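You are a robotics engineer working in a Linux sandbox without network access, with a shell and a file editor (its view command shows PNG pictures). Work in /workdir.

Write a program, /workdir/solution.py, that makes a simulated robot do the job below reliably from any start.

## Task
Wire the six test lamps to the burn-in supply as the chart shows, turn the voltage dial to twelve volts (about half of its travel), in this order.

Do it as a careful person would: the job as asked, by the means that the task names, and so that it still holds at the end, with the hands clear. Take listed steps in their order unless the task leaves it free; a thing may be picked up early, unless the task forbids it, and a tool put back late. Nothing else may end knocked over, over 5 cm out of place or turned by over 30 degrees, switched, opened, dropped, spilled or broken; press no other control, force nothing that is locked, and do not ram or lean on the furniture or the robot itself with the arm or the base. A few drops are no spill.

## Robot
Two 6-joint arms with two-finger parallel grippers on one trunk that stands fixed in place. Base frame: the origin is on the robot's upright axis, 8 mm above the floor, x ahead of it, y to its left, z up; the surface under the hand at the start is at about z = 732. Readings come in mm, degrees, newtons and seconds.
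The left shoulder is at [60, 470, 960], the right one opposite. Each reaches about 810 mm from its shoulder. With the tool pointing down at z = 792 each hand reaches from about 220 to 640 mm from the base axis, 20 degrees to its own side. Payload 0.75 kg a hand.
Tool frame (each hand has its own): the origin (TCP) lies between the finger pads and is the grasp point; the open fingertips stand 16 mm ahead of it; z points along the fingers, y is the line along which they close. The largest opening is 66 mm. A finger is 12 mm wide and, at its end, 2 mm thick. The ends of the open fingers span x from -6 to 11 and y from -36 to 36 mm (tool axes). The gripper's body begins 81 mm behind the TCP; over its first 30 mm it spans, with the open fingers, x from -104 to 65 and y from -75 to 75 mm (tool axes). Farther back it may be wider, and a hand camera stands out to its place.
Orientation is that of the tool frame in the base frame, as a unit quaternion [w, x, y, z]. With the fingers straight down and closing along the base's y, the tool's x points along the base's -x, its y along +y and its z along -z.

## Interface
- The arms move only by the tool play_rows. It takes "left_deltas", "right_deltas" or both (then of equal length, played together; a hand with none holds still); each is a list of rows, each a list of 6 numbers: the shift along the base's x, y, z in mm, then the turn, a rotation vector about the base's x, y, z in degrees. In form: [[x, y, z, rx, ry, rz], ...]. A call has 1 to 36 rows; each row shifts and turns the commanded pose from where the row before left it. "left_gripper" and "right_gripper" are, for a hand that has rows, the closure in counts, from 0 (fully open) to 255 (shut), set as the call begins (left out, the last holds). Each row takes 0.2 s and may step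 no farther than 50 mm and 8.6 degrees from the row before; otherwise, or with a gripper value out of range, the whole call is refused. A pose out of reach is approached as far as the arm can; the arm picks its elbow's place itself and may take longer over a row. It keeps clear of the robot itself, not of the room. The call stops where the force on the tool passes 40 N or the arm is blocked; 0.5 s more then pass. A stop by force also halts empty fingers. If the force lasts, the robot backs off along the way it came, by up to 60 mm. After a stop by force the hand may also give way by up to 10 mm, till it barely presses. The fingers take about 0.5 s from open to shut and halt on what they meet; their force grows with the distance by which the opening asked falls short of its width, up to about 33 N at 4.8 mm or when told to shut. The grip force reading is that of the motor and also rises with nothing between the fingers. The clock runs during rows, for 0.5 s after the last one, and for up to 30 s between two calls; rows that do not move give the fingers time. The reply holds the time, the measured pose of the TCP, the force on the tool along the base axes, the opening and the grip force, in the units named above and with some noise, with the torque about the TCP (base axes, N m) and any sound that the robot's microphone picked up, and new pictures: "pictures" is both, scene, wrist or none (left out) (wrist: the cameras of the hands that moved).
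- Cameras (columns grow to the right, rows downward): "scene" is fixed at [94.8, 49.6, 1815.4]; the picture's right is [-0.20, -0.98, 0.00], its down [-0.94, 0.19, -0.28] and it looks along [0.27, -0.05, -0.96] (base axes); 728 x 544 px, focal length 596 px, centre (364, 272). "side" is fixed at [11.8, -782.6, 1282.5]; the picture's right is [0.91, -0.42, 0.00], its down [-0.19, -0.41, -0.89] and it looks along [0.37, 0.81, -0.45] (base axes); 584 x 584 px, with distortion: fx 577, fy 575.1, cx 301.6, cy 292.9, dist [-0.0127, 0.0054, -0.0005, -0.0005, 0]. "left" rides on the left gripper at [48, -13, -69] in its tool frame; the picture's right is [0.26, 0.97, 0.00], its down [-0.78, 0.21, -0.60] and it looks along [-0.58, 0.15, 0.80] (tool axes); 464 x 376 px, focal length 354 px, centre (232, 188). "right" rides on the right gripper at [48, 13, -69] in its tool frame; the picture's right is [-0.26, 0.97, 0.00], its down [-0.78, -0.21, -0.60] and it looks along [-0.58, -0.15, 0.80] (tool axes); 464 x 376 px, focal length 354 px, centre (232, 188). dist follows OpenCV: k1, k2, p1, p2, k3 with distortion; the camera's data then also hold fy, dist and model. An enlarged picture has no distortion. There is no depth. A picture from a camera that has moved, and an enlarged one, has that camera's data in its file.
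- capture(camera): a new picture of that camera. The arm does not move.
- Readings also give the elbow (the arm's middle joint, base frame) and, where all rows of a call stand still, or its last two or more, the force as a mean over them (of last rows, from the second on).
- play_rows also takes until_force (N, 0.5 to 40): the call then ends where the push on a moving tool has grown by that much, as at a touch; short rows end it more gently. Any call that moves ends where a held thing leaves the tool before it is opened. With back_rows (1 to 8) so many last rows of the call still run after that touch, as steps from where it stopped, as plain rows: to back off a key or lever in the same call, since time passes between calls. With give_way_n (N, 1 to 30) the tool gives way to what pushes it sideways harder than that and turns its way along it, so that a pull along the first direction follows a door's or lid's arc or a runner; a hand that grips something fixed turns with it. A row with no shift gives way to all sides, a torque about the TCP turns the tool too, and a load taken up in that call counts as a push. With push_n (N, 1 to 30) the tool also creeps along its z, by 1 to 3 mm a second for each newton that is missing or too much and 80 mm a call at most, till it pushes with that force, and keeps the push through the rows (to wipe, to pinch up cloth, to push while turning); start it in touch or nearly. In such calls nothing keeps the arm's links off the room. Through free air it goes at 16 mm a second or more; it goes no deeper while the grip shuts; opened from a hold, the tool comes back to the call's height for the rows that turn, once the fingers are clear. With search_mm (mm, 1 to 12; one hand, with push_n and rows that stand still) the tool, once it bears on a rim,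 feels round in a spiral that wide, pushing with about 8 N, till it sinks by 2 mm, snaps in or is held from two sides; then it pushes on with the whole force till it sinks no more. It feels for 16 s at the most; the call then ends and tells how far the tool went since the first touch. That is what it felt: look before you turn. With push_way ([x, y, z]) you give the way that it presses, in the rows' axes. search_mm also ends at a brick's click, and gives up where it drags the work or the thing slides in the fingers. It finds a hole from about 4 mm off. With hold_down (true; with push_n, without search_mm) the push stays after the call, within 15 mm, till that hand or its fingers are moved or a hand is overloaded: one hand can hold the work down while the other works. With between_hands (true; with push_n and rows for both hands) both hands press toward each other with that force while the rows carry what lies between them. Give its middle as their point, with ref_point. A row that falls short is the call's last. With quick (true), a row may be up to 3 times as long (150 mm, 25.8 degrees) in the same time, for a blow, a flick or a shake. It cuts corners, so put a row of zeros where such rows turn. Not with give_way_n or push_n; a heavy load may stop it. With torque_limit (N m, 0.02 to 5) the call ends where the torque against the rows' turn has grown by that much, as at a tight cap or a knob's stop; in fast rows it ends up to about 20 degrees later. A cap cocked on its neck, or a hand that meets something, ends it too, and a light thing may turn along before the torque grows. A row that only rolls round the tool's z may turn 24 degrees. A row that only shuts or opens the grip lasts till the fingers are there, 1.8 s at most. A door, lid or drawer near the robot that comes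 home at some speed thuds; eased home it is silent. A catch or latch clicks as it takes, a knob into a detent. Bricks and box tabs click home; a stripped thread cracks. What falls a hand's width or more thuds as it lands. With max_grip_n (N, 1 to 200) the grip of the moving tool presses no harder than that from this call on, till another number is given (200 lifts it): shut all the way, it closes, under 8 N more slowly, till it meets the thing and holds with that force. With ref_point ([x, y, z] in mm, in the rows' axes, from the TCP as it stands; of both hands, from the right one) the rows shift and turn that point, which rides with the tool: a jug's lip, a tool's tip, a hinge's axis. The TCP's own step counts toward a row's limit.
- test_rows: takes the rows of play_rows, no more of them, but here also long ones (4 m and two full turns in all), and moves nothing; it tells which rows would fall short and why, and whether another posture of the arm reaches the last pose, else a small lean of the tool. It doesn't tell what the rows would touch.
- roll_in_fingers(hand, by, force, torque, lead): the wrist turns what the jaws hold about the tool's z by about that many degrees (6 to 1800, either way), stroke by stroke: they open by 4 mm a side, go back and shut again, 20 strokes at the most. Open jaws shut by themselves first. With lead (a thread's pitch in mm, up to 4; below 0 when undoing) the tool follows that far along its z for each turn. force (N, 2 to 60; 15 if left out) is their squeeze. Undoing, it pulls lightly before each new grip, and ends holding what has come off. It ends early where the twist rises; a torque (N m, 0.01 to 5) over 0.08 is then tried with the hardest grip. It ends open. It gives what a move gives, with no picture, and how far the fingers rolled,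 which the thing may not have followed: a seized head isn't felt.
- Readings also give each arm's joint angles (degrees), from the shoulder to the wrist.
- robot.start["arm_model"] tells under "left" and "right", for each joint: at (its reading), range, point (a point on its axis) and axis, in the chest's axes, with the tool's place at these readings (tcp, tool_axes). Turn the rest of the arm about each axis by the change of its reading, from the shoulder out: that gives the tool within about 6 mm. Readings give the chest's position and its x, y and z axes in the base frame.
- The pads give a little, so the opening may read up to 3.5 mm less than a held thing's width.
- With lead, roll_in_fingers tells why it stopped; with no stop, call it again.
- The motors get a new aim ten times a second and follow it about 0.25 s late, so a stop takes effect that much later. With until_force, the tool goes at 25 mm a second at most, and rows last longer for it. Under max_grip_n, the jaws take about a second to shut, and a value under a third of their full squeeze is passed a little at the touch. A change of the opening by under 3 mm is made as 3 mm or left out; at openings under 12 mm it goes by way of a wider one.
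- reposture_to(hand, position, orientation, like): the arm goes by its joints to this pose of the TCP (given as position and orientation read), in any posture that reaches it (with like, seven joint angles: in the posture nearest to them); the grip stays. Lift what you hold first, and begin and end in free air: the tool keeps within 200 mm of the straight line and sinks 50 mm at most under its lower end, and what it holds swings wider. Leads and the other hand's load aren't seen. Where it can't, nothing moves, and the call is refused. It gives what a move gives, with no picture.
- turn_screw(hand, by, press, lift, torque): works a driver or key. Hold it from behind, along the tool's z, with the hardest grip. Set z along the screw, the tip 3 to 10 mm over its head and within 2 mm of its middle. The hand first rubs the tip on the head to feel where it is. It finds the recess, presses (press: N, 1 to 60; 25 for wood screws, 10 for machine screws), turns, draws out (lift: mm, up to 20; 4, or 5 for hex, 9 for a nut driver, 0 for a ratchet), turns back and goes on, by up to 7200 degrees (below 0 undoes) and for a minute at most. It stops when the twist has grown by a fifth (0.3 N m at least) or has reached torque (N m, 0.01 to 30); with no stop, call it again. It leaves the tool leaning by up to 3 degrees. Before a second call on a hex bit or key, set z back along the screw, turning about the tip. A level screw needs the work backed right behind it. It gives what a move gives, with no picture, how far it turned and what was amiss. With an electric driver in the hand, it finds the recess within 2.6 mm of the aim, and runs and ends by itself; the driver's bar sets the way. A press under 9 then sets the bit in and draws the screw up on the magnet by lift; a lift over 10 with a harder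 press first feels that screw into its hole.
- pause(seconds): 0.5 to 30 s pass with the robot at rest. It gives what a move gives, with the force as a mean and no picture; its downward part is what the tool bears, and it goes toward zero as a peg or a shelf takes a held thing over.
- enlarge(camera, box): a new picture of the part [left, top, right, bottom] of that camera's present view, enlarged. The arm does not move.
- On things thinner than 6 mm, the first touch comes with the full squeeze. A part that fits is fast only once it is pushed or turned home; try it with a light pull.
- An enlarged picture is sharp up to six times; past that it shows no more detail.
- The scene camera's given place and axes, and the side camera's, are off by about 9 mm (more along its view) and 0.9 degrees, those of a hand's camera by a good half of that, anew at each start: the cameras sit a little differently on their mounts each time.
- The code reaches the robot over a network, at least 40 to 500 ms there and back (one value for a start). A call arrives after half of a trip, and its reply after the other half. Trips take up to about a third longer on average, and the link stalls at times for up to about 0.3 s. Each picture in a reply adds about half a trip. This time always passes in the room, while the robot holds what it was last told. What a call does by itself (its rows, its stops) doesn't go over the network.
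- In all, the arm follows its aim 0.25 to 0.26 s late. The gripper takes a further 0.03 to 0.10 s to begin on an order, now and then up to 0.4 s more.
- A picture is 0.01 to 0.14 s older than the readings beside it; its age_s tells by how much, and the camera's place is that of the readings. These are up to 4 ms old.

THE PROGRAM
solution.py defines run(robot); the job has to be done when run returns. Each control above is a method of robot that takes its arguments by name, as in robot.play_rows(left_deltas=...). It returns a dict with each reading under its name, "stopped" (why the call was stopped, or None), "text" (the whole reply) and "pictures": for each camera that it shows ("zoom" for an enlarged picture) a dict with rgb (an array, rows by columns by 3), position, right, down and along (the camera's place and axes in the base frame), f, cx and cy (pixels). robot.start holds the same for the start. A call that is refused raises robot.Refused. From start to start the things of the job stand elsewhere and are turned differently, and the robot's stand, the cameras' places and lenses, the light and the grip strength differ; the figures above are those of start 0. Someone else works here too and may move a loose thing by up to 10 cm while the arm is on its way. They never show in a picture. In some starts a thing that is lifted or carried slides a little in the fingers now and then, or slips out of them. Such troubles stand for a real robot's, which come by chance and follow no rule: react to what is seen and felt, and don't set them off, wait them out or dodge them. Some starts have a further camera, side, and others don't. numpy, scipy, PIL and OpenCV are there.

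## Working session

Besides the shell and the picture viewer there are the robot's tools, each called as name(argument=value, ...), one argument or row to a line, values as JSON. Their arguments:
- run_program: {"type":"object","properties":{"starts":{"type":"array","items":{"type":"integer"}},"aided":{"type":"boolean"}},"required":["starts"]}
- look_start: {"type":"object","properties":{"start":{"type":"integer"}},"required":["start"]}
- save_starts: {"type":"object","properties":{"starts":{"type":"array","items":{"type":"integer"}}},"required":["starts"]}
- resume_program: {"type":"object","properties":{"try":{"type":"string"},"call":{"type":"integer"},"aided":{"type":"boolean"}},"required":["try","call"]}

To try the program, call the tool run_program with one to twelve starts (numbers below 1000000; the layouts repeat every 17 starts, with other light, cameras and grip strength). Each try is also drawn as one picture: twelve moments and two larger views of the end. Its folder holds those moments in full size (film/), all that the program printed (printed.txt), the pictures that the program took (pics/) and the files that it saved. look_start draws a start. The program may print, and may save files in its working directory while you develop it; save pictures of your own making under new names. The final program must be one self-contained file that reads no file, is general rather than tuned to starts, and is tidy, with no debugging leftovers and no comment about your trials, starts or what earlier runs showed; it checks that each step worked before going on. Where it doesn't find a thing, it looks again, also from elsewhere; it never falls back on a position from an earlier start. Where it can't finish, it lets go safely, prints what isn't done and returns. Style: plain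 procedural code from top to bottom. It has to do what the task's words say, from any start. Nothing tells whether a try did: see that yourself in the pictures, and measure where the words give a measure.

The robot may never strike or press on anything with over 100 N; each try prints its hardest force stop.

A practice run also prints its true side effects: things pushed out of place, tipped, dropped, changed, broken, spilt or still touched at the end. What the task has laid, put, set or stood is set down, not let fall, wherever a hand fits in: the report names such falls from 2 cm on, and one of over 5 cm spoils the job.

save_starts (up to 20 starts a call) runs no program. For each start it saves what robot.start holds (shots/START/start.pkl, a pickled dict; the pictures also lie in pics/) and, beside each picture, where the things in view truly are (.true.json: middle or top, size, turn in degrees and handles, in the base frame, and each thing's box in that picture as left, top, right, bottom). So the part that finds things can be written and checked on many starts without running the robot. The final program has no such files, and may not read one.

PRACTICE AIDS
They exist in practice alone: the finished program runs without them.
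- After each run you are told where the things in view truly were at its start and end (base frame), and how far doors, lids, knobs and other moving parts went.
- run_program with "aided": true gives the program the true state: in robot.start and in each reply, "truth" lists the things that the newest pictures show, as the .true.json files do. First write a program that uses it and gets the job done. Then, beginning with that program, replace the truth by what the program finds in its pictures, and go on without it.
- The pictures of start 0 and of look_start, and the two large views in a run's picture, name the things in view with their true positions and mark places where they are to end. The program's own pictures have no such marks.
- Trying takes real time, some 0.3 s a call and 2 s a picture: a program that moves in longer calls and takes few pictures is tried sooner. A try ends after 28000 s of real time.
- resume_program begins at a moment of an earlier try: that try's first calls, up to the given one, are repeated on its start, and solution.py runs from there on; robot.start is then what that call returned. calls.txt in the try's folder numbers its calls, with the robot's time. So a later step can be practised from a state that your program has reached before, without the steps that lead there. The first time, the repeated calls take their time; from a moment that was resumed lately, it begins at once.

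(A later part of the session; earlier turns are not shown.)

```bash
cd /workdir && cat src/c_rig.py src/d_plug.py
```

```text
# ---------------------------------------------------------------- fitting edges

# How far all edges of one kind may seem shifted together, as the light plays on their rounding.
EDGE_DOUBT = {"socket": .3, "band foot": .1, "band top": .4, "face foot": .8, "face side": .8,
              "band side": .6, "top": .6, "finger": .02}


def edge(point, tangent, bright, kind):
    """A bit of an edge: where it is, how it runs, its brighter side, and its kind's number."""
    return [*point, *tangent, *bright, list(EDGE_DOUBT).index(kind)]


def rig_edges(eye):
    """The edges of the rig that show well from this place."""
    edges = []
    foot = FACE_FOOT - ramp(np.arctan2(eye[2] - SOCKET_Z, -eye[0]), .6, .2)
    for middle, half in FACES:
        facing = unit(np.array([0, middle, SOCKET_Z]) - eye)[0] > .12
        for y in middle + np.linspace(3 - half, half - 3, int(half / 2.5)):
            if eye[2] > (115 if facing else 500):
                edges.append(edge((0, y, BAND_TOP), Y, Z + X, "band top"))
            if facing:
                edges += [edge((0, y, BAND_FOOT), Y, -Z, "band foot"), edge((0, y, foot), Y, Z, "face foot")]
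        for side in (-1, 1) if facing else ():
            y = middle + side * half
            outward = side * unit(np.array([0, y, SOCKET_Z]) - eye)[1]
            if outward > .05:
                edges += [edge((0, y, z), Z, -side * Y, "face side") for z in range(9, 55, 5)]
            elif outward < -.1:
                edges += [edge((0, y, z), Z, side * Y, "band side") for z in range(61, 84, 3)]
    for y in SOCKET_Y.values():
        centre = np.array([0, y, SOCKET_Z])
        if unit(centre - eye)[0] > .12:
            for axes in spin(0, np.arange(12) * np.pi / 6):
                edges.append(edge(centre + SOCKET_RADIUS * axes[1], axes[2], axes[1], "socket"))
    if eye[2] > 500:
        edges += [edge((99.5, y, BOX_TOP - .5), Y, -X, "top") for y in range(-130, 131, 8)]
    if eye[2] > 160:
        edges += [edge((x, side * 139.5, BOX_TOP - .5), X, -side * Y, "top")
                  for x in range(6, 95, 4) for side in (-1, 1) if eye[2] > 500 or side * eye[1] < 130]
    return np.array(edges).reshape(-1, 10)


def finger_outline(side, opening):
    """A finger as its own camera sees it: the tip's far and near corner, and the edges that leave them."""
    return (np.array([-5.1, side * opening / 2, 0]), np.array([-.39, side * .11, -1]),
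            np.array([5.1, side * (opening / 2 + 1.5), 0]), np.array([.19, side * .46, -1]))


def finger_edges(opening):
    edges = []
    for side in (-1, 1):
        far, far_way, near, near_way = finger_outline(side, opening)
        edges += [edge(far + along * X, X, -side * Y, "finger") for along in np.linspace(1.5, 8.5, 10)]
        for along in np.linspace(2, 22, 14):
            edges.append(edge(far + along * far_way, far_way, -side * Y, "finger"))
            edges.append(edge(near + along * near_way, near_way, X, "finger"))
    return np.array(edges)


def find_edges(view, image, edges, reach):
    """Looks across each edge for the step in brightness, within this many mm.

    Gives the edges found, their offsets in pixels, and how these grow as the edges shift.
    """
    pixels = project(view, edges[:, :3])
    local = transform(inv(view.pose), edges[:, :3])
    shown = (local[:, 2] > 30) & (sample(view.clear, pixels) > .99)
    edges, pixels, local = edges[shown], pixels[shown], local[shown]
    across = unit(project(view, edges[:, :3] + .1 * edges[:, 3:6]) - pixels)[:, ::-1] * [-1, 1]
    brightward = project(view, edges[:, :3] + .1 * edges[:, 6:9]) - pixels
    across *= np.sign((brightward * across).sum(1, keepdims=True))
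    slopes = np.c_[across, -(across * local[:, :2]).sum(1) / local[:, 2]] @ view.pose[:3, :3].T
    slopes *= view.focal / local[:, 2:]
    scale = norm(slopes, axis=1, keepdims=True)
    span = np.maximum(reach * scale, 2.)
    share = np.linspace(-1, 1, int(min(4 * span.max(initial=4), 160)) | 1)
    steps = share * span
    line = pixels[:, None] + steps[..., None] * across[:, None]
    bright, dark = sample(image, line + across[:, None]), sample(image, line - across[:, None])
    rise = (bright - dark) * (sample(view.clear, line - 2 * across[:, None]) > .99)
    best = (rise / (bright + dark + 40) * (1 - .4 * share ** 2)).argmax(1, keepdims=True)
    weights = np.maximum(rise - .5 * np.take_along_axis(rise, best, 1), 0)
    weights *= np.abs(steps - np.take_along_axis(steps, best, 1)) < 3.5
    offsets = (weights * steps).sum(1) / (weights.sum(1) + 1e-6)
    found, margin = pixels + offsets[:, None] * across, np.clip(1.2 * scale, 2, 6) * across
    bright, dark = sample(image, found + margin), sample(image, found - margin)
    good = (bright > 1.35 * dark + 6) & (bright > 35) & (np.abs(share[best[:, 0]]) < 1)
    return edges[good], offsets[good], slopes[good]


def fit_camera(views, edges, pivot, spread, reaches, channel=0):
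    """Moves the camera of these views till the edges lie on their pictures.

    `spread` is how far it may be off, in mm at the pivot and in radians. The result has the pose,
    its covariance as a shift and turn about the pivot, and how many edges agree with it.
    """
    images = [blurred(view.rgb[..., channel], .8) for view in views]
    doubts = np.array(list(EDGE_DOUBT.values()))
    prior = np.diag(np.r_[np.repeat(spread, 3), doubts] ** -2.)
    pose, total = views[0].pose, np.zeros(len(prior))
    for reach in reaches:
        parts = [find_edges(reposed(view, pose), image, edges, reach) for view, image in zip(views, images)]
        found, offsets, slopes = map(np.concatenate, zip(*parts))
        kinds = np.eye(len(doubts))[found[:, 9].astype(int)] * norm(slopes, axis=1, keepdims=True)
        design = np.c_[-slopes, np.cross(slopes, found[:, :3] - pivot), kinds]
        noise = np.hypot(.3, kinds @ (.08 + .4 * doubts))
        change = np.zeros(len(prior))
        for softness in (6 * reach, 3 * reach, 1.5 * reach, 2.5):
            weights = .25 / (noise * (1 + ((offsets - design @ change) / (noise * softness)) ** 2)) ** 2
            normal = design.T @ (design * weights[:, None]) + prior
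            change = np.linalg.solve(normal, design.T @ (weights * offsets) - prior @ total)
        pose = frame(pivot + change[:3], turn(change[3:6])) @ frame(-pivot) @ pose
        pivot = pivot + change[:3]
        total[:6] += change[:6]
    return SimpleNamespace(pose=pose, pivot=pivot, covariance=inv(normal)[:6, :6], found=len(found),
                           bias=np.where(kinds.any(0), change[6:], np.nan),  #DEV
                           agreeing=int((np.abs(offsets - design @ change) < 2.5 * noise).sum()))


def is_sound(fit):
    return fit.agreeing > max(50, .65 * fit.found)


# ---------------------------------------------------------------- finding the rig

def find_supply(view):
    """The supply's white top with its red switch, in a view in the base frame: score, x, y and turn."""
    xs, ys = np.arange(250, 850, 2.), np.arange(-350, 350, 2.)
    points = grid(xs, ys, [USUAL_HEIGHT + BOX_TOP]).reshape(len(xs), -1, 3)
    plan = sample(view.rgb, project(view, points)).astype(np.float32)
    white = ramp(plan.min(2) / (np.percentile(plan.min(2), 97) + 1), .55, .8)
    red = ramp((plan[..., 0] - plan[..., 1:].max(2)) / (plan[..., 0] + 10), .1, .3)
    patch = grid(range(-70, 71, 2), range(-160, 161, 2), [0]).reshape(71, 161, 3)
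    matches = []
    for yaw in np.radians(np.arange(-15, 15.1, 1.5)):
        local = (patch @ spin(2, yaw))[..., :2]
        off_top = (np.abs(local) - [50, 140]).max(2)
        off_switch = (np.abs(local - [-3, 8]) - [10, 7]).max(2)
        score = sum(weight * cv2.filter2D(image, -1, area / area.sum()) for weight, image, area in (
            (1, white, off_top < 0), (-1, white, np.abs(off_top - 6) < 6),
            (.3, red, off_switch < 0), (-.9, red, np.abs(off_switch - 12) < 8)))
        i, j = np.unravel_index(score.argmax(), score.shape)
        matches.append((score[i, j], xs[i] - 50 * np.cos(yaw), ys[j] - 50 * np.sin(yaw), yaw))
    return max(matches)


def likely_turns(view, count=6):
    """Poses of a hand camera, turned by up to 12 degrees, in which its picture looks most like the rig."""
    rgb = blurred(view.rgb, 1.5)
    light = np.log(rgb[..., 0] + 15)
    mat = ramp(rgb[..., 0] / (rgb[..., 1] + 1), .7, .45) * ramp(rgb[..., 1], 25, 50)
    turns = grid(np.linspace(-.21, .21, 31), np.linspace(-.21, .21, 31), np.linspace(-.18, .18, 7))
    poses = view.pose @ frame(rotation=turn(turns))
    ys = np.concatenate([middle + np.arange(10 - half, half - 5, 14) for middle, half in FACES])

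    def along_row(image, x, z, places=ys):
        local = transform(inv(poses), grid([x], places, [z]))
        return sample(image, project(reposed(view, frame()), local))

    band_top, band_foot = along_row(light, 0, 79), along_row(light, 0, 65)
    top = ramp(along_row(light, 8, 91) - band_top, 0, .6) * (band_top > 2.5)
    face = ramp(along_row(light, 0, 51) - band_foot, 0, .4) * (band_foot > 2.5) * (1 - along_row(mat, 0, 51))
    foot = along_row(mat, -6, -2) * (1 - along_row(mat, 0, 13)) * ramp(along_row(light, 0, 13), 3.9, 4.2)
    score = (top * face + face * foot + top * face * foot + .3 * (top + face + foot)).sum(1)
    gaps = np.outer([-1, 1], [153, 247, 342, 435]).ravel()
    score *= 1 + 1.5 * along_row(mat, 0, 7, gaps).sum(1) / (score.max() + 1e-6)
    best = []
    for _ in range(count):
        best.append(score.argmax())
        score[norm((turns - turns[best[-1]])[:, :2], axis=1) < .035] = -1
    return poses[best]


def hide_fingers(arm, view):
    """Marks an arm's fingers in a view of its own camera."""
    for side in (-1, 1):
        far, far_way, near, near_way = finger_outline(side, arm.width - 1.5)
        hide(reposed(view, camera_mount(arm)), [far, far + 12 * X, far + 70 * far_way, near + 2 * X + 70 * near_way,
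                                                far + 70 * far_way + side * 70 * Y])
    return view


def hand_view(job, arm):
    picture = job.robot.capture(camera=arm.name)["pictures"][arm.name]
    return hide_fingers(arm, make_view(picture, tool_pose(job, arm) @ camera_mount(arm)))


def sighting(fit, joints, slack):
    """A camera fit as an observation for the calibration; `slack` is what the model cannot explain."""
    anchor = inv(fit.pose) @ frame(fit.pivot)
    weights = inv(np.linalg.cholesky(fit.covariance + np.diag(np.repeat(slack, 3) ** 2)))
    return joints, anchor, frame(fit.pivot), weights


def calibrate(job):
    """Finds the bench's pose and the arms' errors that explain all that the hand cameras have seen."""
    seen = [[np.array(column) for column in zip(*arm.sightings)] for arm in job.arms]

    def misfit(unknowns):
        job.bench = job.rough_bench + unknowns[:4] * [20, 20, 12, .03]
        misses = [unknowns]
        for arm, scaled, columns in zip(job.arms, unknowns[4:].reshape(2, -1), seen):
            arm.error = scaled * ERROR_SPREAD
            if arm.finger_fit:
                _, anchor, measured, weights = arm.finger_fit
                misses.append(weights @ difference(camera_mount(arm) @ anchor, measured))
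            if columns:
                joints, anchor, measured, weights = columns
                miss = difference(tool_pose(job, arm, joints) @ camera_mount(arm) @ anchor, measured)
                misses.append((weights @ miss[..., None]).ravel())
        return np.concatenate(misses)

    job.unknowns = least_squares(misfit, job.unknowns, loss="soft_l1", f_scale=2, max_nfev=25, ftol=1e-4).x
    misfit(job.unknowns)


# ---------------------------------------------------------------- seeing plugs

TONES = {"red": (3, -3, 0), "yellow": (2, 2, -4), "green": (0, 5, -5), "blue": (0, -5, 5),
         "white": (3, 0, 0), "black": (0, -2.5, 0)}


def likeness(view, colour):
    """For each pixel, from 0 to 1, how much it looks like a lead of this colour on the teal mat."""
    rgb = blurred(view.rgb, .8)
    mat = (rgb[..., 0] < .55 * rgb[..., 1]) & (np.abs(rgb[..., 2] / (rgb[..., 1] + 1) - 1.1) < .25)
    if mat.mean() > .05:
        rgb[..., 2] *= 1.1 / np.median(rgb[mat][:, 2] / rgb[mat][:, 1])
    red, green, blue = np.moveaxis(rgb / (rgb.max(2, keepdims=True) + 8), 2, 0)
    if colour == "red":
        return ramp(red - np.maximum(1.2 * green, blue), 0, .3)
    if colour == "yellow":
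        return ramp(np.minimum(red, green) - blue, .05, .25)
    if colour == "green":
        return ramp(green - np.maximum(1.3 * red, blue), .03, .22)
    if colour == "blue":
        return ramp(blue - np.maximum(red, green), .17, .32)
    mat_light = cv2.blur(rgb[..., 1] * mat, (151, 151)) + .01 * np.median(rgb[..., 1]) + .01
    light = rgb[..., 1] * (cv2.blur(mat.astype(np.float32), (151, 151)) + .01) / mat_light
    neutral = ramp(np.abs(blue - 1.03 * green), .28, .16) * ramp(red - green, .25, .15)
    if colour == "white":
        return neutral * ramp(red, .4, .65) * ramp(light, .85, 1.1)
    return neutral * np.maximum(ramp(red, .35, .6) * ramp(light, 1.05, .85), ramp(light, .5, .3))


def tone(view, colour):
    """An image in which a plug of this colour stands higher than the mat, the rig and the room."""
    return np.log(blurred(view.rgb, .8) + 25) @ np.float32(TONES[colour])


def plug_outline(eye):
    """Points of a plug's silhouette from this place in its frame, with their outward directions."""
    rounding = 2.5
    corners = grid(*[(-half, half) for half in PLUG_HALF - rounding])
    sideways = unit(np.cross(eye, X))
    axes = np.array([sideways, np.cross(unit(eye), sideways), -unit(eye)])

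    def flat(points):
        local = (points - eye) @ axes.T
        return (local[:, :2] / local[:, 2:] * norm(eye)).astype(np.float32)

    hull = corners[cv2.convexHull(flat(corners), returnPoints=False)[:, 0]]
    points, ways = [], []
    for start, end in zip(hull, np.roll(hull, -1, 0)):
        way = unit(np.cross(end - start, start - eye))
        way *= np.sign(way @ start)
        count = 9 if start[0] != end[0] else 5
        points += list(np.linspace(start, end, count) + rounding * way)
        ways += [way] * count
    points, ways = np.array(points), np.array(ways)
    stubs = flat(grid([-30, -26, -22, -18, 17, 20, 23], [0], [0]))
    free = norm(flat(points + ways)[:, None] - stubs, axis=2).min(1) > 4.2
    points, ways = list(points[free]), list(ways[free])
    for x, side in grid([-17, -19, -21, -23], [-1, 1]):
        point = x * X + side * sideways * np.interp(x, [-24, -14], [3.1, 4.6])
        if cv2.pointPolygonTest(flat(hull), flat(point[None])[0].tolist(), True) < -rounding - 1:
            points.append(point)
            ways.append(side * sideways)
    return np.array(points), np.array(ways)


def outline_match(view, image, poses):
    """For each pose, how well the image falls off across the plug's silhouette (1 at best)."""
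    points, ways = plug_outline(place(inv(poses[0]) @ view.pose))
    shown = sample(view.clear, project(view, transform(poses[0], points + ways))) > .99
    offsets = np.array([-1, 1])[:, None] * [.3, .8, 2.]
    probes = points[shown] + offsets[..., None, None] * ways[shown]
    local = transform(inv(view.pose) @ poses, probes.reshape(-1, 3))
    values = sample(image, local[..., :2] * (view.focal / local[..., 2:]) + view.centre)
    values = values.reshape(len(poses), 2, -1)
    channels = np.atleast_3d(image).shape[2]
    return np.tanh(values[:, 0] - values[:, 1]).clip(-.3).sum(1) / (3 * channels * max(shown.sum(), 12))


def fit_plug(looks, guess, spread, rounds=12):
    """The plug's pose that best fits these (view, image) pairs, and its match in each.

    `spread` is how far the guess may be off along and about the plug's own axes.
    """
    draws = np.random.default_rng(0).standard_normal((rounds, 500, 6))
    draws[:, 0] = 0
    mean, shape = np.zeros(6), np.eye(6)
    for draw in draws:
        trials = mean + draw @ shape.T
        poses = guess @ frame((trials * spread)[:, :3], turn((trials * spread)[:, 3:]))
        matches = np.array([outline_match(view, image, poses) for view, image in looks])
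        best = trials[np.argsort(.006 * (trials ** 2).sum(1) - matches.sum(0))[:30]]
        mean, shape = best.mean(0), np.linalg.cholesky(np.cov(best.T) + .15 * shape @ shape.T)
    return poses[0], matches[:, 0]


def plug_template(yaw):
    """Weights for a plan at 2 mm a pixel that favour a plug with this heading."""
    along, across, _ = (grid(range(-34, 35, 2), range(-34, 35, 2), [0]) @ spin(2, yaw)).T.reshape(3, 35, 35)
    off_body = np.maximum(np.abs(along) - 13, np.abs(across) - 5.5)
    off_boot = np.maximum(np.abs(along + 23) - 9, np.abs(across) - 1.8)
    around = (off_body > 4) & (off_body < 9) & (off_boot > 3)
    pin = (np.abs(along - 25) < 7) & (np.abs(across) < 3)
    return sum(weight * area / area.sum()
               for weight, area in ((1, off_body < 0), (.2, off_boot < 0), (-1, around), (-.2, pin)))


def spot_plugs(view, image):
    """Plugs that lie on the bench, as (match, pose), from a view and its likeness to their colour."""
    xs, ys = np.arange(-310, 60, 2.), np.arange(-680, 680, 2.)
    plan = sample(image * view.clear, project(view, grid(xs, ys, [8]).reshape(len(xs), -1, 3)))
    plan[xs > -3] = 0
    solid = cv2.blur(plan, (5, 5)) - cv2.blur(plan, (25, 25))
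    solid *= (xs[:, None] > BENCH_FRONT + 3) & (np.abs(ys) < 615)
    yaws = np.radians(np.arange(0, 360, 10))
    templates, plugs = [plug_template(yaw) for yaw in yaws], []
    for _ in range(6):
        row, column = np.unravel_index(solid.argmax(), solid.shape)
        if solid[row, column] < .5:
            break
        window = plan[row - 30:row + 31, column - 30:column + 31]
        scores = np.array([cv2.filter2D(window, -1, template)[20:41, 20:41] for template in templates])
        k, i, j = np.unravel_index(scores.argmax(), scores.shape)
        x, y = xs[row + i - 10], ys[column + j - 10]
        solid[row - 8:row + 9, column - 8:column + 9] = 0
        if scores[k, i, j] > .5:
            solid[np.hypot(xs[:, None] - x, ys - y) < 20] = 0
            guess = frame((x, y, PLUG_HALF[2]), spin(2, yaws[k]))
            pose, match = fit_plug([(view, 2 * image)], guess, [2, 1.5, 0, 0, 0, .1], rounds=5)
            plugs.append(((match[0] + scores[k, i, j]) / 2, pose))
    return plugs
```

```bash
cd /workdir && cat src/e_start.py
```

```text
# ---------------------------------------------------------------- getting to know the place

def make_job(robot):
    arms = [make_arm(robot.start, "left", 1), make_arm(robot.start, "right", -1)]
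    return SimpleNamespace(robot=robot, reply=robot.start, arms=arms, bench=np.zeros(4), rough_bench=None,
                           unknowns=np.zeros(4 + 2 * len(ERROR_SPREAD)), scene_pose=None,
                           wired={}, loose={}, cover={}, setbacks={name: 0 for name in SOCKET_Y})


def park(job, arms):
    """Lifts these arms and folds them back, out of the scene camera's way."""
    paths = []
    for arm in arms:
        rest = inverse_kinematics(arm, frame((30, arm.side * 170, 1060), attitude(-90 * arm.side, 0)))
        lifted = kinematics(arm, arm.joints)
        lifted[2, 3] = max(lifted[2, 3], job.bench[2] + 130)
        path = route(arm, arm.joints, inverse_kinematics(arm, lifted), 40)
        paths.append((arm, path + route(arm, path[-1], rest, 45)))
    play(job, paths)


def scene_view(job):
    picture = job.robot.capture(camera="scene")["pictures"]["scene"]
    return make_view(picture, reported_pose(picture) if job.scene_pose is None else job.scene_pose)


def locate_rig(job):
    """Finds the rig with the scene camera, and that camera's true pose from the rig."""
    view = scene_view(job)
    score, x, y, yaw = find_supply(view)
    reported, view.pose = view.pose, inv(frame((x, y, USUAL_HEIGHT), spin(2, yaw))) @ view.pose
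    parts = [enlarge(job, "scene", view, grid([-20, 120], [y - 165, y + 165], [0, 90])) for y in (290, 0, -290)]
    fit = fit_camera(parts, rig_edges(place(view.pose)), np.array([50, 0, BOX_TOP]), (15, .015),
                     (10, 7, 5, 3, 2, 2))
    if score < .6 or not is_sound(fit):
        return False
    bench = reported @ inv(fit.pose)
    job.scene_pose = fit.pose
    job.bench = job.rough_bench = np.r_[place(bench), heading(bench)]
    return True


def track_rig(views, pivot):
    return fit_camera(views, rig_edges(place(views[0].pose)), pivot, (8, .03), (6, 4, 3, 2, 1.5, 1.5))


def search_rig(view, pivot):
    """Fits a hand camera to the rig when its pose may be far off."""
    edges = rig_edges(place(view.pose))
    fits = [fit_camera([reposed(view, pose)], edges, pivot, (15, .06), (12, 10, 8, 5, 3, 2, 1.5))
            for pose in (view.pose, *likely_turns(view))]
    best = max(fits, key=lambda fit: fit.agreeing * (1.15 if fit is fits[0] else 1))
    return track_rig([reposed(view, best.pose)], best.pivot)


def calibrate_arms(job):
    """Shows the rig to both hand cameras from several sides."""
    views = {arm.name: [] for arm in job.arms}
    for x, y, z, yaw, tilt in ((-170, 130, 185, -15, 15), (-140, 220, 140, 0, 10), (-110, 350, 80, -45, 20),
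                               (-60, 260, 60, 0, 12), (-100, 200, 70, 45, 25), (-90, 120, 60, -10, 35)):
        paths = []
        for arm in job.arms:
            poses = frame((x, arm.side * y + job.bench[1] * -.5, z),
                          attitude(arm.side * yaw, tilt - np.array([0, 8, 16, 24])))
            pose = poses[np.minimum(comfort(joints_for(job, arm, poses)), 5).argmax()]
            paths.append((arm, path_through(job, arm, [pose])))
        play(job, paths)
        for arm in job.arms:
            view = hand_view(job, arm)
            fit = search_rig(view, place(tool_pose(job, arm)))
            views[arm.name].append(view)
            note('cal', arm.name, fit.agreeing, fit.found, difference(view.pose, fit.pose) * D6)  #DEV
            if is_sound(fit):
                arm.sightings.append(sighting(fit, arm.joints, (.4, .002)))
        calibrate(job)
    for arm in job.arms:
        own = reposed(views[arm.name][0], arm.mount)
        own.rgb, own.clear = np.max([view.rgb for view in views[arm.name]], 0), np.ones_like(own.clear)
        fit = fit_camera([own], finger_edges(arm.width), np.zeros(3), (6, .01), (12, 10, 7, 4, 2, 1, 1), 1)
        note('fingers', fit.agreeing, difference(camera_mount(arm), fit.pose) * D6)  #DEV
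        if is_sound(fit):
            arm.finger_fit = sighting(fit, None, (.15, .008))
    calibrate(job)
    note('bench', job.bench * [1, 1, 1, 57.3], [arm.error[:6] * 57.3 for arm in job.arms])  #DEV
    return all(len(arm.sightings) >= 4 for arm in job.arms)
```

```bash
cd /workdir && cat src/f_plan.py
```

```text
# ---------------------------------------------------------------- planning

PICK_OPENING = 23.
STANDOFF = 26.
# The upper front corner of the plate that bears the arms, with a margin, in the base frame.
STAND = np.array([190., 600., 840.])


def finger_points(side, opening):
    return np.array([(x, side * (opening / 2 + y), -up) for up in (0, 10, 20, 32, 48, 66)
                     for x in (-5.1 - .39 * up, 5.1 + .33 * up) for y in (.1 * up, 1.5 + .42 * up)])


def hand_points(opening):
    """Points on the hand's surface: fingers, rail, housing, bracket, camera and wrist."""
    return np.vstack([finger_points(-1, opening), finger_points(1, opening),
                      grid([-28, -3, 22], np.linspace(-76, 76, 7), [-89, -113]),
                      grid([-42, 15], [-30, 0, 30], [-113, -152]), grid([-117, -90, -63], [-24, 0, 24], [-111, -155]),
                      grid([27, 63], [-35, 0, 35], [-86, -109]), grid([-30, 30], [-35, 35], [-216])])


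def box_distance(points, low, high):
    beyond = np.maximum(low - points, points - high)
    return norm(np.maximum(beyond, 0), axis=-1) + np.minimum(beyond.max(-1), 0)


def clearance(job, poses, opening=PICK_OPENING):
    """For each pose of the tool, the room between the hand and the rig, the wired plugs or the robot's stand."""
    local = hand_points(opening)
    points = transform(poses, local)
    holders = np.array([middle for middle, _ in FACES[1:]])
    at_holder = points - holders[np.abs(points[..., 1:2] - holders).argmin(-1)][..., None] * Y
    lamp_radius = np.interp(points[..., 2], [103, 135], [15, 26])
    gaps = [box_distance(points, [0, -140, -50], [100, 140, BOX_TOP]),
            box_distance(at_holder, [0, -33, -50], [66, 33, BOX_TOP]),
            np.maximum(np.hypot(points[..., 0] - 33, at_holder[..., 1]) - lamp_radius, points[..., 2] - 141) - 2,
            box_distance(transform(bench_pose(job), points), -STAND, STAND),
            np.where(local[:, 2] < -60, points[..., 2] - 10, 100)]
    gaps += [box_distance(points, [-45, SOCKET_Y[name] - 7, 38], [0, SOCKET_Y[name] + 7, 52]) for name in job.wired]
    return np.min(gaps, 0).min(-1)


def strain(job, arm, poses, opening=PICK_OPENING):
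    """A cost for each pose of the tool: nought if it is easy, infinite if it is out of reach or collides."""
    ease = comfort(joints_for(job, arm, poses))
    room = np.zeros(ease.shape)
    room[ease > 0] = clearance(job, poses[ease > 0], opening)
    return np.where(room > 2, 10 * ramp(ease, 18, 0) ** 2 + 8 * ramp(room, 9, 2), np.inf)


def socket_pose(name, gap, roll=0.):
    """A plug's pose with its pin this far before a socket."""
    return frame((-PIN_END - gap, SOCKET_Y[name], SOCKET_Z), spin(0, np.radians(roll)))


def grip_pose(tilt, back, rise=0.):
    """The tool in a plug's frame, with the fingers crossing its axis this far behind its middle."""
    angle = np.radians(tilt)
    depth = 5.3 - rise - 5.1 * np.abs(np.sin(angle))
    return frame(np.stack([depth * np.tan(angle) - back, 0 * depth, -depth], -1), attitude(0, tilt))


def raised(pose):
    """The tool's pose for travelling, above the leads and away from the rig."""
    return frame(np.maximum(np.minimum(place(pose), [-70, 999, 999]), [-999, -999, 80]), pose[..., :3, :3])


def covered(job, points, colours):
    """How much of the leads of these colours the last survey showed at these points."""
    plan = np.max([job.cover[colour] for colour in colours], 0)
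    return sample(plan, points[..., 1::-1] - [PLAN_Y[0], PLAN_X[0]])


def insertion_costs(job, arm, name, grips):
    """For each grip, the cost of its easiest way into a socket, and the roll about the pin for it."""
    rolls = arm.side * np.array([0, -8, -16, -24, -32, 10, 20])
    costs = .25 * np.abs(rolls)
    for gap in (-11, STANDOFF):
        costs = costs + strain(job, arm, socket_pose(name, gap, rolls) @ grips[..., None, :, :])
    return costs.min(-1), rolls[costs.argmin(-1)]


def grasp_options(job, arm, colour, plug, backs):
    """Ways for an arm to take a lying plug, each with its grip, the tool's pose and a cost."""
    tilts, backs = grid(range(10, 50, 5), backs).T
    rolls = np.array([0, -7, 7, -14, 14, -21, 21, -28, 28, -35, 35])[:, None]
    others = [other for other in CHART if other != colour]
    beside = grid(range(-6, 7, 2), [-13, -11, -9, 9, 11, 13], [-3]) + place(grip_pose(tilts, backs))[:, None] * X
    across = grid(range(-8, 9, 2), [-3, 0, 3], [7]) - backs[:, None, None] * X
    hemmed = ramp(covered(job, transform(plug, beside), others).mean(1), .01, .06)
    crossed = ramp(covered(job, transform(plug, across), others).mean(1), .02, .2)
    grips = grip_pose(tilts, backs, 3.6 * hemmed)
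    tools = plug @ frame(rotation=spin(0, np.radians(rolls))) @ grips
    costs = strain(job, arm, tools) + strain(job, arm, raised(tools)) + .4 * np.abs(rolls)
    costs += .15 * np.abs(tilts - 18) + .8 * np.abs(backs - 5) + hemmed * (4 + .3 * tilts) + 40 * crossed
    best = costs.argmin(0)
    return SimpleNamespace(grips=grips, rolls=rolls[best, 0], costs=costs.min(0))


def plan_wiring(job, colour, plug, name):
    """The best way to take a lying plug straight to a socket; its cost is infinite if there is none."""
    plans = []
    for arm in job.arms:
        options = grasp_options(job, arm, colour, plug, [5, 8, 1])
        costs = options.costs + insertion_costs(job, arm, name, options.grips)[0]
        best = costs.argmin()
        plans.append(SimpleNamespace(cost=costs[best], arm=arm, colour=colour, plug=plug, socket=name, spot=None,
                                     grip=options.grips[best], roll=options.rolls[best]))
    return min(plans, key=lambda plan: plan.cost)


def plan_relay(job, colour, plug, name):
    """The best way to lay a plug on a free spot from where it can be wired."""
    x, y, yaw = grid([-115, -135, -155, -175], range(-420, 421, 30), [-60, -30, 0, 30, 60]).T
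    spots = frame(np.c_[x, y, np.full(len(x), PLUG_HALF[2])], spin(2, np.radians(yaw)))
    costs = .03 * np.abs(y - SOCKET_Y[name]) + .03 * np.abs(y - plug[1, 3]) + .05 * np.abs(yaw)
    costs += 120 * covered(job, transform(spots, grid(range(-20, 25, 3), range(-12, 13, 3), [0])), CHART).mean(1)
    for other in (other for plugs in job.loose.values() for other in plugs):
        costs += 30 * ramp(norm(place(spots) - place(other), axis=1), 90, 30)
    for end in set(CHART[colour]) & set(job.wired):
        costs[np.hypot(x, y - SOCKET_Y[end]) > 400] = np.inf
    grips = grip_pose(np.arange(15, 45, 5), 5)
    costs += np.min([strain(job, arm, spots[:, None] @ grips[np.isfinite(wiring)]).min(1, initial=np.inf)
                     + wiring.min() for arm in job.arms for wiring in insertion_costs(job, arm, name, grips)[:1]], 0)
    plans = []
    for arm in job.arms:
        options = grasp_options(job, arm, colour, plug, [5, 9, -2, -8])
        for best in np.argsort(options.costs)[:4]:
            totals = options.costs[best] + costs + strain(job, arm, spots @ options.grips[best])
            plans.append(SimpleNamespace(cost=totals.min() + 30, arm=arm, colour=colour, plug=plug, socket=name,
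                                         spot=spots[totals.argmin()], grip=options.grips[best],
                                         roll=options.rolls[best]))
    return min(plans, key=lambda plan: plan.cost)


def plan_next(job):
    """The next thing to do with a loose plug, or None; plugs that wiring would hem in come first."""
    ranked = []
    for colour, plugs in job.loose.items():
        names = sorted(set(CHART[colour]) - set(job.wired), key=SOCKET_Y.get)
        if len(plugs) < len(names) and plugs and plugs[0][1, 0] > 0:
            names = names[1:]
        for plug, name in zip(sorted(plugs, key=lambda pose: pose[1, 3]), names):
            plan = plan_wiring(job, colour, plug, name)
            if plan.cost > 40:
                plan = min(plan, plan_relay(job, colour, plug, name), key=lambda option: option.cost)
            hemmed_in = sum(ramp(abs(other[1, 3] - SOCKET_Y[name]), 150, 70) * ramp(other[0, 3], -150, -70)
                            for others in job.loose.values() for other in others if other is not plug)
            ranked.append((.3 * plan.cost + 40 * hemmed_in - .1 * plug[0, 3] + 8 * job.setbacks[name], plan))
    note('ranks', *[f"{p.colour}{p.socket}{'' if p.spot is None else '*'}:{p.cost:.0f}/{r:.0f}" for r, p in ranked])  #DEV
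    rank, plan = min(ranked, key=lambda entry: entry[0], default=(np.inf, None))
    return plan if np.isfinite(rank) else None


def plan_look(job, arm, target, bearing, elevation, distance, avoid=None):
    """A pose from which the arm's camera sees a point between its open fingers, about as asked, or None."""
    yaws, tilts, aims, distances = grid(bearing + np.arange(-45, 46, 10), range(0, 51, 10), [-12, 8, 28],
                                        distance * np.array([1, 1.2, 1.45, 1.75, 2.1, 2.5])).T
    axes, eye = attitude(yaws, tilts), place(camera_mount(arm))
    sights = (axes @ unit(-aims[:, None] * X - eye)[..., None])[..., 0]
    poses = frame(target - distances[:, None] * sights - axes @ eye, axes)
    costs = (((np.degrees(np.arctan2(sights[:, 1], sights[:, 0])) - bearing) / 7) ** 2
             + ((np.degrees(np.arcsin(-sights[:, 2])) - elevation) / 4) ** 2 + 8 * distances / distance)
    to_stand = (transform(bench_pose(job), [target])[0, 0] - STAND[0]) / np.maximum(sights[:, 0], .01)
    over_stand = job.bench[2] + target[2] - to_stand * sights[:, 2] > STAND[2] + 10
    usable = np.flatnonzero(over_stand & (poses[:, 2, 3] > 63) & (comfort(joints_for(job, arm, poses)) > 0))
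    usable = usable[np.argsort(costs[usable])[:400]]
    costs = costs[usable] + strain(job, arm, poses[usable], 66)
    for pose in poses[usable[np.argsort(costs)[:np.isfinite(costs).sum()]]]:
        if avoid is None or norm(transform(pose, hand_points(66))[:, None] - avoid, axis=2).min() > 55:
            return pose
    return None
```

```bash
cd /workdir && cat src/g_skill.py src/z_run.py; cat hooks.py build.py empty.py
```

```text
# ---------------------------------------------------------------- looking over the bench

PLAN_X, PLAN_Y = np.arange(-260., 0), np.arange(-620., 620)


def hide_wired(job, view):
    for name in job.wired:
        hide(view, transform(socket_pose(name, -10), grid([-26, 14], [-9, 9], [-9, 9])))
    return view


def survey(job, views):
    """Notes where the loose plugs lie and what the leads cover; tells how many plugs were not found."""
    points = grid(PLAN_X, PLAN_Y, [4]).reshape(len(PLAN_X), -1, 3)
    pixels = [project(hide_wired(job, view), points) for view in views]
    missing = 0
    for colour, ends in CHART.items():
        images = [likeness(view, colour) for view in views]
        job.cover[colour] = np.max([sample(image * view.clear, at) for view, image, at in zip(views, images, pixels)], 0)
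        wanted = len(set(ends) - set(job.wired))
        found = [plug for view, image in zip(views, images) if wanted for plug in spot_plugs(view, image)]
        plugs = job.loose[colour] = []
        for match, pose in sorted(found, key=lambda plug: -plug[0]):
            if match > .58 and len(plugs) < wanted and all(norm(place(pose) - place(other)) > 22 for other in plugs):
                plugs.append(pose)
                if match < .78: note('weak', colour, match, pp(pose)[:4])  #DEV
        missing += wanted - len(plugs)
    return missing


def scene_tiles(job):
    view = scene_view(job)
    return [enlarge(job, "scene", view, grid([-275, 10], [y - 190, y + 190], [0])) for y in (330, 0, -330)]


# ---------------------------------------------------------------- handling plugs

def refine_calibration(job, arm, views, pivot):
    """Learns from the rig in these views of a hand camera, and corrects their pose."""
    fit = track_rig([hide_wired(job, view) for view in views], pivot)
    note('  rig', arm.name, fit.agreeing, fit.found, fit.pivot - pivot, np.sqrt(np.diag(fit.covariance))[:3])  #DEV
    if is_sound(fit):
        arm.sightings.append(sighting(fit, arm.joints, (.4, .002)))
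        calibrate(job)
        for view in views:
            view.pose = tool_pose(job, arm) @ camera_mount(arm)


def lying_look(view, colour):
    return view, np.dstack([2 * likeness(view, colour), tone(view, colour)])


def holds_plug(arm):
    return 10.5 < arm.width < 14


def retreat(job, arm):
    """Lets go and lifts the hand away."""
    nudge(job, arm, -arm.lead)
    set_opening(job, arm, max(PICK_OPENING, arm.width + 6))
    pose = tool_pose(job, arm) @ frame(-25 * Z)
    move(job, arm, pose, raised(pose), step=20)


def pick(job, plan):
    """Looks at the plug from two sides, grips it and lifts it; gives its pose in the tool's frame, or None."""
    arm, colour = plan.arm, plan.colour
    yaw = np.degrees(heading(plan.plug))
    bearing = min((-40 * arm.side, 0, 40 * arm.side), key=lambda way: abs(np.cos(np.radians(way - yaw))) + abs(way) / 300)
    lookout = plan_look(job, arm, place(plan.plug), bearing, 50, 165)
    if lookout is None or move(job, arm, shifted(lookout, 50 * Z), lookout, opening=66):
        return None
    view = hand_view(job, arm)
    refine_calibration(job, arm, [view], place(plan.plug))
    looks = [lying_look(view, colour)]
    plug, match = fit_plug(looks, plan.plug, [4, 4, 0, 0, 0, .1])
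    note('  side', match * 100, pp(inv(plan.plug) @ plug)); draw('side', view, plug, plan.plug)  #DEV
    if match[0] < .3:
        return None

    grasp = frame(rotation=spin(0, np.radians(plan.roll))) @ plan.grip
    above = plug @ grasp @ frame(-32 * Z)
    if move(job, arm, raised(above), above, opening=PICK_OPENING + 6):
        return None
    looks.append(lying_look(hand_view(job, arm), colour))
    keep('pick', looks=[v for v, _ in looks], plug=plug, scene=plan.plug, colour=colour)  #DEV
    plug, match = fit_plug(looks, plug, [3, 3, 2.5, .1, .1, .1])
    note('  both', match * 100, pp(inv(plan.plug) @ plug)); draw('pre', looks[1][0], plug, plan.plug)  #DEV
    if match.min() < .25:
        return None

    if plug[2, 2] > np.cos(.09):
        plug = frame(place(plug), spin(2, heading(plug)))
    target = plug @ grasp
    lowest = transform(target, grid([-5.1, 5.1], [-PICK_OPENING / 2 - 1, PICK_OPENING / 2 + 1], [0]))[:, 2].min()
    target = shifted(target, max(0, min(plug[2, 3] - PLUG_HALF[2], 2) - 1 - lowest) * Z)
    if move(job, arm, target @ frame(-17 * Z), opening=PICK_OPENING) or move(job, arm, target @ frame(-6 * Z), step=6):
        return None
    move(job, arm, target)
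    settle(job, arm, target, tolerance=1.3, tries=1)
    note('  at', difference(target, tool_pose(job, arm)) * D6, arm.width)  #DEV
    set_opening(job, arm, 0)
    held = inv(tool_pose(job, arm)) @ plug
    pitch = np.arctan2(-held[2, 0], held[0, 0])
    clear = shifted(tool_pose(job, arm), 22 * Z - 14 * plug[:3, 0])
    note('  width', arm.width)  #DEV
    if not holds_plug(arm) or move(job, arm, clear, raised(clear), step=20) or not holds_plug(arm):
        return None
    return frame(place(held) * [1, 0, 1], spin(1, pitch))


def lay_down(job, arm, held, spot):
    """Sets the held plug on the bench and lets go."""
    target = spot @ inv(held)
    if not move(job, arm, raised(tool_pose(job, arm)), raised(target), shifted(target, 15 * Z), step=25):
        move(job, arm, shifted(target, Z), step=6)
    retreat(job, arm)


def measure_held(job, arm, helper, colour, name, held):
    """The held plug's pose in the tool's frame as the socket sees it, or None.

    The hand's own camera tells how far to the side of the socket the fingers are; the helper's
    camera tells the plug's height, depth and pitch.
    """
    socket = np.array([0, SOCKET_Y[name], SOCKET_Z])
    tool = tool_pose(job, arm)
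    own = hide_wired(job, hand_view(job, arm))
    hide(own, transform(tool @ held, grid([-24, 16], [-7, 7], [-7, 7.5])))
    own_fit = fit_camera([own], rig_edges(place(own.pose)), socket, (1.5, .006), (4, 3, 2, 1.5, 1))
    sight = unit(socket - place(own.pose))
    miss = own_fit.pivot - socket
    seen_tool = shifted(tool, (miss[1] - miss[0] * sight[1] / sight[0]) * Y)

    wide = hand_view(job, helper)
    close = hide_fingers(helper, enlarge(job, helper.name, wide, socket + grid([-78, 6], [-12, 12], [-18, 20])))
    for view in (wide, close):
        hide_wired(job, view)
        for side in (-1, 1):
            hide(view, transform(seen_tool, finger_points(side, arm.width) * [1.15, 1, 1] + Z))
    plug_view = reposed(close, None)
    plug_view.clear = close.clear.copy()
    for view in (wide, close):
        hide(view, transform(tool, grid([-45, 63], [-78, 78], [-70, -160])))
        hide(view, transform(tool @ held, grid([-24, 25], [-7, 7], [-7, 7])))
    fit = fit_camera([wide, close], rig_edges(place(wide.pose)), socket, (3, .012), (5, 3, 2, 1.5, 1))
    plug_view.pose = fit.pose
    plug, match = fit_plug([(plug_view, tone(close, colour))], seen_tool @ held, [3, 0, 2.5, 0, .12, 0])
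    keep('held', own=own, wide=wide, close=plug_view, tool=tool, seen=seen_tool, held=held, colour=colour, name=name, plug=plug)  #DEV
    note('  own', own_fit.agreeing, own_fit.found, miss, 'obs', fit.agreeing, fit.found, fit.pivot - socket, 'plug', match * 100, pp(inv(tool @ held) @ plug))  #DEV
    draw('obs', plug_view, plug, tool @ held); draw('own', reposed(own, own_fit.pose), plug)  #DEV
    return inv(tool) @ plug if is_sound(fit) and match[0] > .2 else None


def heard(job, sound):
    return sound in (job.reply.get("heard") or "")


def stir(slopes, radius, ways):
    """Changes of the aim that take the pin once round a circle, and leave the joints bearing their old ways."""
    angles = np.arange(9) * np.pi / 4
    circle = np.zeros((11, 6))
    circle[1:-1, 1], circle[1:-1, 2] = radius * np.sin(angles), radius * np.cos(angles)
    steps = joint_steps(slopes, np.diff(circle, axis=0), shoulder=False)
    leads = np.vstack([ways, np.where(np.abs(steps) > 1e-6, np.sign(steps), ways), ways]) * DEAD_BAND
    return np.vstack([steps, STILL]) + np.diff(leads, axis=0)


FEELS = ((0, 0), (4, 0), (5, 1.), (6, 1.8), (6, 2.6), (7, 3.5), (12, 2.), (16, 1.5))


def push_home(job, arm, pin, mouth):
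    """Brings the pin to the socket's mouth and pushes it in straight; tells whether it snapped home.

    The arm gives under load, so each joint's aim is led by its share of the push. The pin is stirred
    under a light push till it has found the bore, and only then pushed firmly.
    """
    for gap in (17, 11, 6, 2):
        if move(job, arm, shifted(mouth, -gap * X) @ inv(pin)):
            return False
    settle(job, arm, mouth, pin, tolerance=.7)
    slopes, applied = jacobian(job, arm, pin), 0
    forward = joint_steps(slopes, np.eye(6)[0])
    for push, radius in FEELS:
        miss = difference(tool_pose(job, arm) @ pin, mouth)
        note('    pin', -miss * D6, arm.force.round(), float(applied), job.reply.get('heard') or '')  #DEV
        if -miss[0] > BORE_DEPTH or heard(job, "snap"):
            break
        step = forward * np.clip(2.5 + miss[0], .3, 3) + GIVE * slopes[0] * (push - applied)
        step += joint_steps(slopes, .7 * miss * [0, 1, 1, 0, 0, 0], shoulder=False)
        if nudge(job, arm, step / 2, step / 2, *(stir(slopes, radius, np.sign(forward)) if radius else ())):
            break
        applied = push
    for push in (15, 23, 31, 39):
        depth = (tool_pose(job, arm) @ pin)[0, 3]
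        if depth < BORE_DEPTH or heard(job, "snap") or not holds_plug(arm):
            break
        step = np.sign(forward) * DEAD_BAND * (not arm.lead.any())
        applied *= arm.lead.any()
        step += forward * np.clip(9 - depth, 1, 3) + GIVE * slopes[0] * (push - applied)
        nudge(job, arm, step)
        applied = push
        note('    pin', difference(mouth, tool_pose(job, arm) @ pin) * D6, arm.force.round(), float(applied), job.reply.get('heard') or '')  #DEV
    return heard(job, "snap")


def draw_back(job, arm, pin, mouth):
    """Pulls the pin straight back from a socket that it has not gone home in."""
    nudge(job, arm, -arm.lead / 2, -arm.lead / 2)
    slopes = jacobian(job, arm, pin)
    forward = joint_steps(slopes, np.eye(6)[0])
    step = -np.sign(forward) * DEAD_BAND - 4 * forward
    for _ in range(6):
        if (tool_pose(job, arm) @ pin)[0, 3] > 1:
            nudge(job, arm, step)
            step = -2 * forward - 7 * GIVE * slopes[0] + step * (not arm.lead.any())
    arm.lead = arm.lead.clip(-DEAD_BAND, DEAD_BAND)
    move(job, arm, shifted(mouth, -STANDOFF * X) @ inv(pin), step=12)


def insert(job, plan, held):
    """Takes the held plug to its socket and seats it, with the other hand's camera watching."""
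    arm, name = plan.arm, plan.socket
    helper = next(other for other in job.arms if other is not arm)
    for _ in range(4):
        cost, roll = insertion_costs(job, arm, name, inv(held))
        waiting = shifted(socket_pose(name, STANDOFF, roll) @ inv(held), 3.5 * arm.side * Y)
        hand = transform(np.array([waiting, shifted(waiting, 36 * X)]), hand_points(PICK_OPENING)).reshape(-1, 3)
        lookout = plan_look(job, helper, place(socket_pose(name, 0)), 62 * arm.side, 24, 180, hand)
        note('  insert', cost, roll, None if lookout is None else place(lookout))  #DEV
        if lookout is None:
            break
        way = [waiting] if norm(place(waiting) - place(tool_pose(job, arm))) < 30 else [raised(waiting), waiting]
        if move(job, arm, *way, step=25) or move(job, helper, lookout, opening=66) or not holds_plug(arm):
            break
        measured = measure_held(job, arm, helper, plan.colour, name, held)
        if measured is None:
            break
        held, pin = measured, measured @ frame(PIN_END * X)
        seated = socket_pose(name, -10, roll) @ inv(held)
        if clearance(job, seated, 13) < 0 or comfort(joints_for(job, arm, seated)) < -5:
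            break
        mouth = socket_pose(name, 0, roll) @ frame(PIN_END * X)
        if push_home(job, arm, pin, mouth):
            retreat(job, arm)
            job.wired[name] = plan.colour
            return True
        draw_back(job, arm, pin, mouth)
    park(job, [helper])
    if holds_plug(arm):
        lay_down(job, arm, held, frame((-130, tool_pose(job, arm)[1, 3], PLUG_HALF[2])))
    else:
        retreat(job, arm)
    return False


def wire_lamps(job):
    """Surveys the bench and moves one plug at a time, till all are in their sockets."""
    for _ in range(40):
        park(job, job.arms)
        save_job(job)  #DEV
        if len(job.wired) == len(SOCKET_Y):
            return True
        views = scene_tiles(job)
        missing = survey(job, views)
        note('survey', ''.join(job.wired), 'missing', missing); keep('tiles', views=views, wired=job.wired); mosaic(views, job)  #DEV
        plan = plan_next(job)
        if plan is None or sum(job.setbacks.values()) > 6:
            return False
        note('PLAN', plan.colour, plan.socket, plan.arm.name, pp(plan.plug)[:4], 'tilt', tilt_of(plan.grip), place(plan.grip), 'roll', plan.roll, None if plan.spot is None else pp(plan.spot)[:4])  #DEV
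        held = pick(job, plan)
        if held is None:
            retreat(job, plan.arm)
            job.setbacks[plan.socket] += 1
            note('FAILED pick')  #DEV
        elif plan.spot is not None:
            lay_down(job, plan.arm, held, plan.spot)
        elif not insert(job, plan, held):
            job.setbacks[plan.socket] += 1
            note('FAILED insert')  #DEV
    return False


def run(robot):
    robot = Counted(robot)  #DEV
    job = make_job(robot)
    park(job, job.arms)
    if locate_rig(job) and calibrate_arms(job):
        print(wire_lamps(job), job.wired)
"""dev hooks"""
import numpy as np, pickle, os, time, cv2, sys
np.set_printoptions(precision=1,suppress=True,linewidth=250)
D6=np.array([1,1,1,57.3,57.3,57.3])
_S=dict(n=0,k=0,t=0)
def note(*a):
    s=' '.join(('%.2f'%x if isinstance(x,(float,np.floating)) else ' '.join(str(x).replace('array','').split())) for x in a)
    if os.getcwd()=='/workdir':print(s);return
    with open('notes.txt','a') as f:f.write(f"[{_S['n']}] {s}\n")
class Counted:
    def __init__(s,r,n=0):s.r=r;s.start=r.start;s.Refused=r.Refused;_S['n']=n
    def __getattr__(s,name):
        def call(**k):
            try:r=getattr(s.r,name)(**k)
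            except s.Refused as e:note('REFUSED',name,e);raise
            _S['n']+=1
            if 'left_position' in r:pickle.dump(dict(n=_S['n'],name=name,args=k,reply={a:b for a,b in r.items() if a!='pictures'}),open('log.pkl','ab'))
            extra=[l for l in r['text'].splitlines() if not l.startswith(('left_','right_','time_s','chest','left joints allow','right joints allow'))]
            if name=='play_rows' and extra and extra!=['ok']:
                with open('texts.txt','a') as f:f.write(f"[{_S['n']}] {extra}\n")
            if r.get('stopped'):note('STOPPED',r['stopped'])
            return r
        return call
def save_job(job):
    os.makedirs('jobs',exist_ok=True)
    pickle.dump({k:v for k,v in vars(job).items() if k not in('robot','reply')},open(f"jobs/{_S['n']}.pkl",'wb'))
def load_job(robot,run,n):
    from types import SimpleNamespace
    return SimpleNamespace(robot=Counted(robot,n) if robot else None,reply=robot.start if robot else None,**pickle.load(open(f'/workdir/runs/{run}/jobs/{n}.pkl','rb')))
def keep(tag,**k):
    os.makedirs('kept',exist_ok=True);_S['k']+=1
    import gzip
    pickle.dump(k,gzip.open(f"kept/{_S['n']:04d}_{tag}.pkl",'wb',1))
def kept(f):
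    import gzip
    return pickle.load(gzip.open(f))
def overlay(view,pose,guess=None):
    import lib
    im=view.rgb.copy()
    for P,c in((guess,(0,255,255)),(pose,(255,0,255))):
        if P is None:continue
        pts,_=lib.plug_outline(lib.place(np.linalg.inv(P)@view.pose))
        for u in lib.project(view,lib.transform(P,np.r_[pts,[[24,0,0]]])):cv2.circle(im,tuple(int(np.clip(a,-1e4,1e4)+.5) for a in u),1 if P is pose else 0,c,-1)
    return im
def draw(tag,view,pose,guess=None):
    os.makedirs('drawn',exist_ok=True);cv2.imwrite(f"drawn/{_S['n']:04d}_{tag}.png",overlay(view,pose,guess)[...,::-1])
def pp(P):
    from scipy.spatial.transform import Rotation
    return np.r_[P[:3,3],Rotation.from_matrix(P[:3,:3]).as_euler('ZYX',degrees=True)]
def tilt_of(g):return np.degrees(np.arctan2(g[0,2],-g[2,2]))
def mosaic(views,job,name=None):
    import lib
    G=lib.grid(np.arange(10,-270,-1.),np.arange(520,-520,-1.),[8]).reshape(280,-1,3);im=np.zeros(G.shape,np.uint8)
    for t in views:
        u=lib.project(t,G);m=lib.sample(np.ones_like(t.clear),u)>.99;im[m]=lib.sample(t.rgb,u)[m]
    for c,ps in job.loose.items():
        for p in ps:
            q=lib.transform(p,[[-16,9,0],[16,9,0],[26,0,0],[16,-9,0],[-16,-9,0]]);cv2.polylines(im,[np.c_[520-q[:,1],10-q[:,0]].round().astype(np.int32)],False,(255,0,255),1)
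    os.makedirs('drawn',exist_ok=True);cv2.imwrite(name or f"drawn/{_S['n']:04d}_plan.png",im[...,::-1])
#!/usr/bin/env python3
"""build.py [final] : src/*.py -> lib.py (dev) and solution.py"""
import glob,sys,re
text=''.join(open(f).read() for f in sorted(glob.glob('/workdir/src/*.py')))
open('/workdir/lib.py','w').write(text)
if 'final' in sys.argv:
    open('/workdir/solution.py','w').write(''.join(l for l in text.splitlines(True) if '#DEV' not in l).rstrip()+'\n')
elif len(sys.argv)>1:
    open('/workdir/solution.py','w').write(text+open(sys.argv[1]).read())
```

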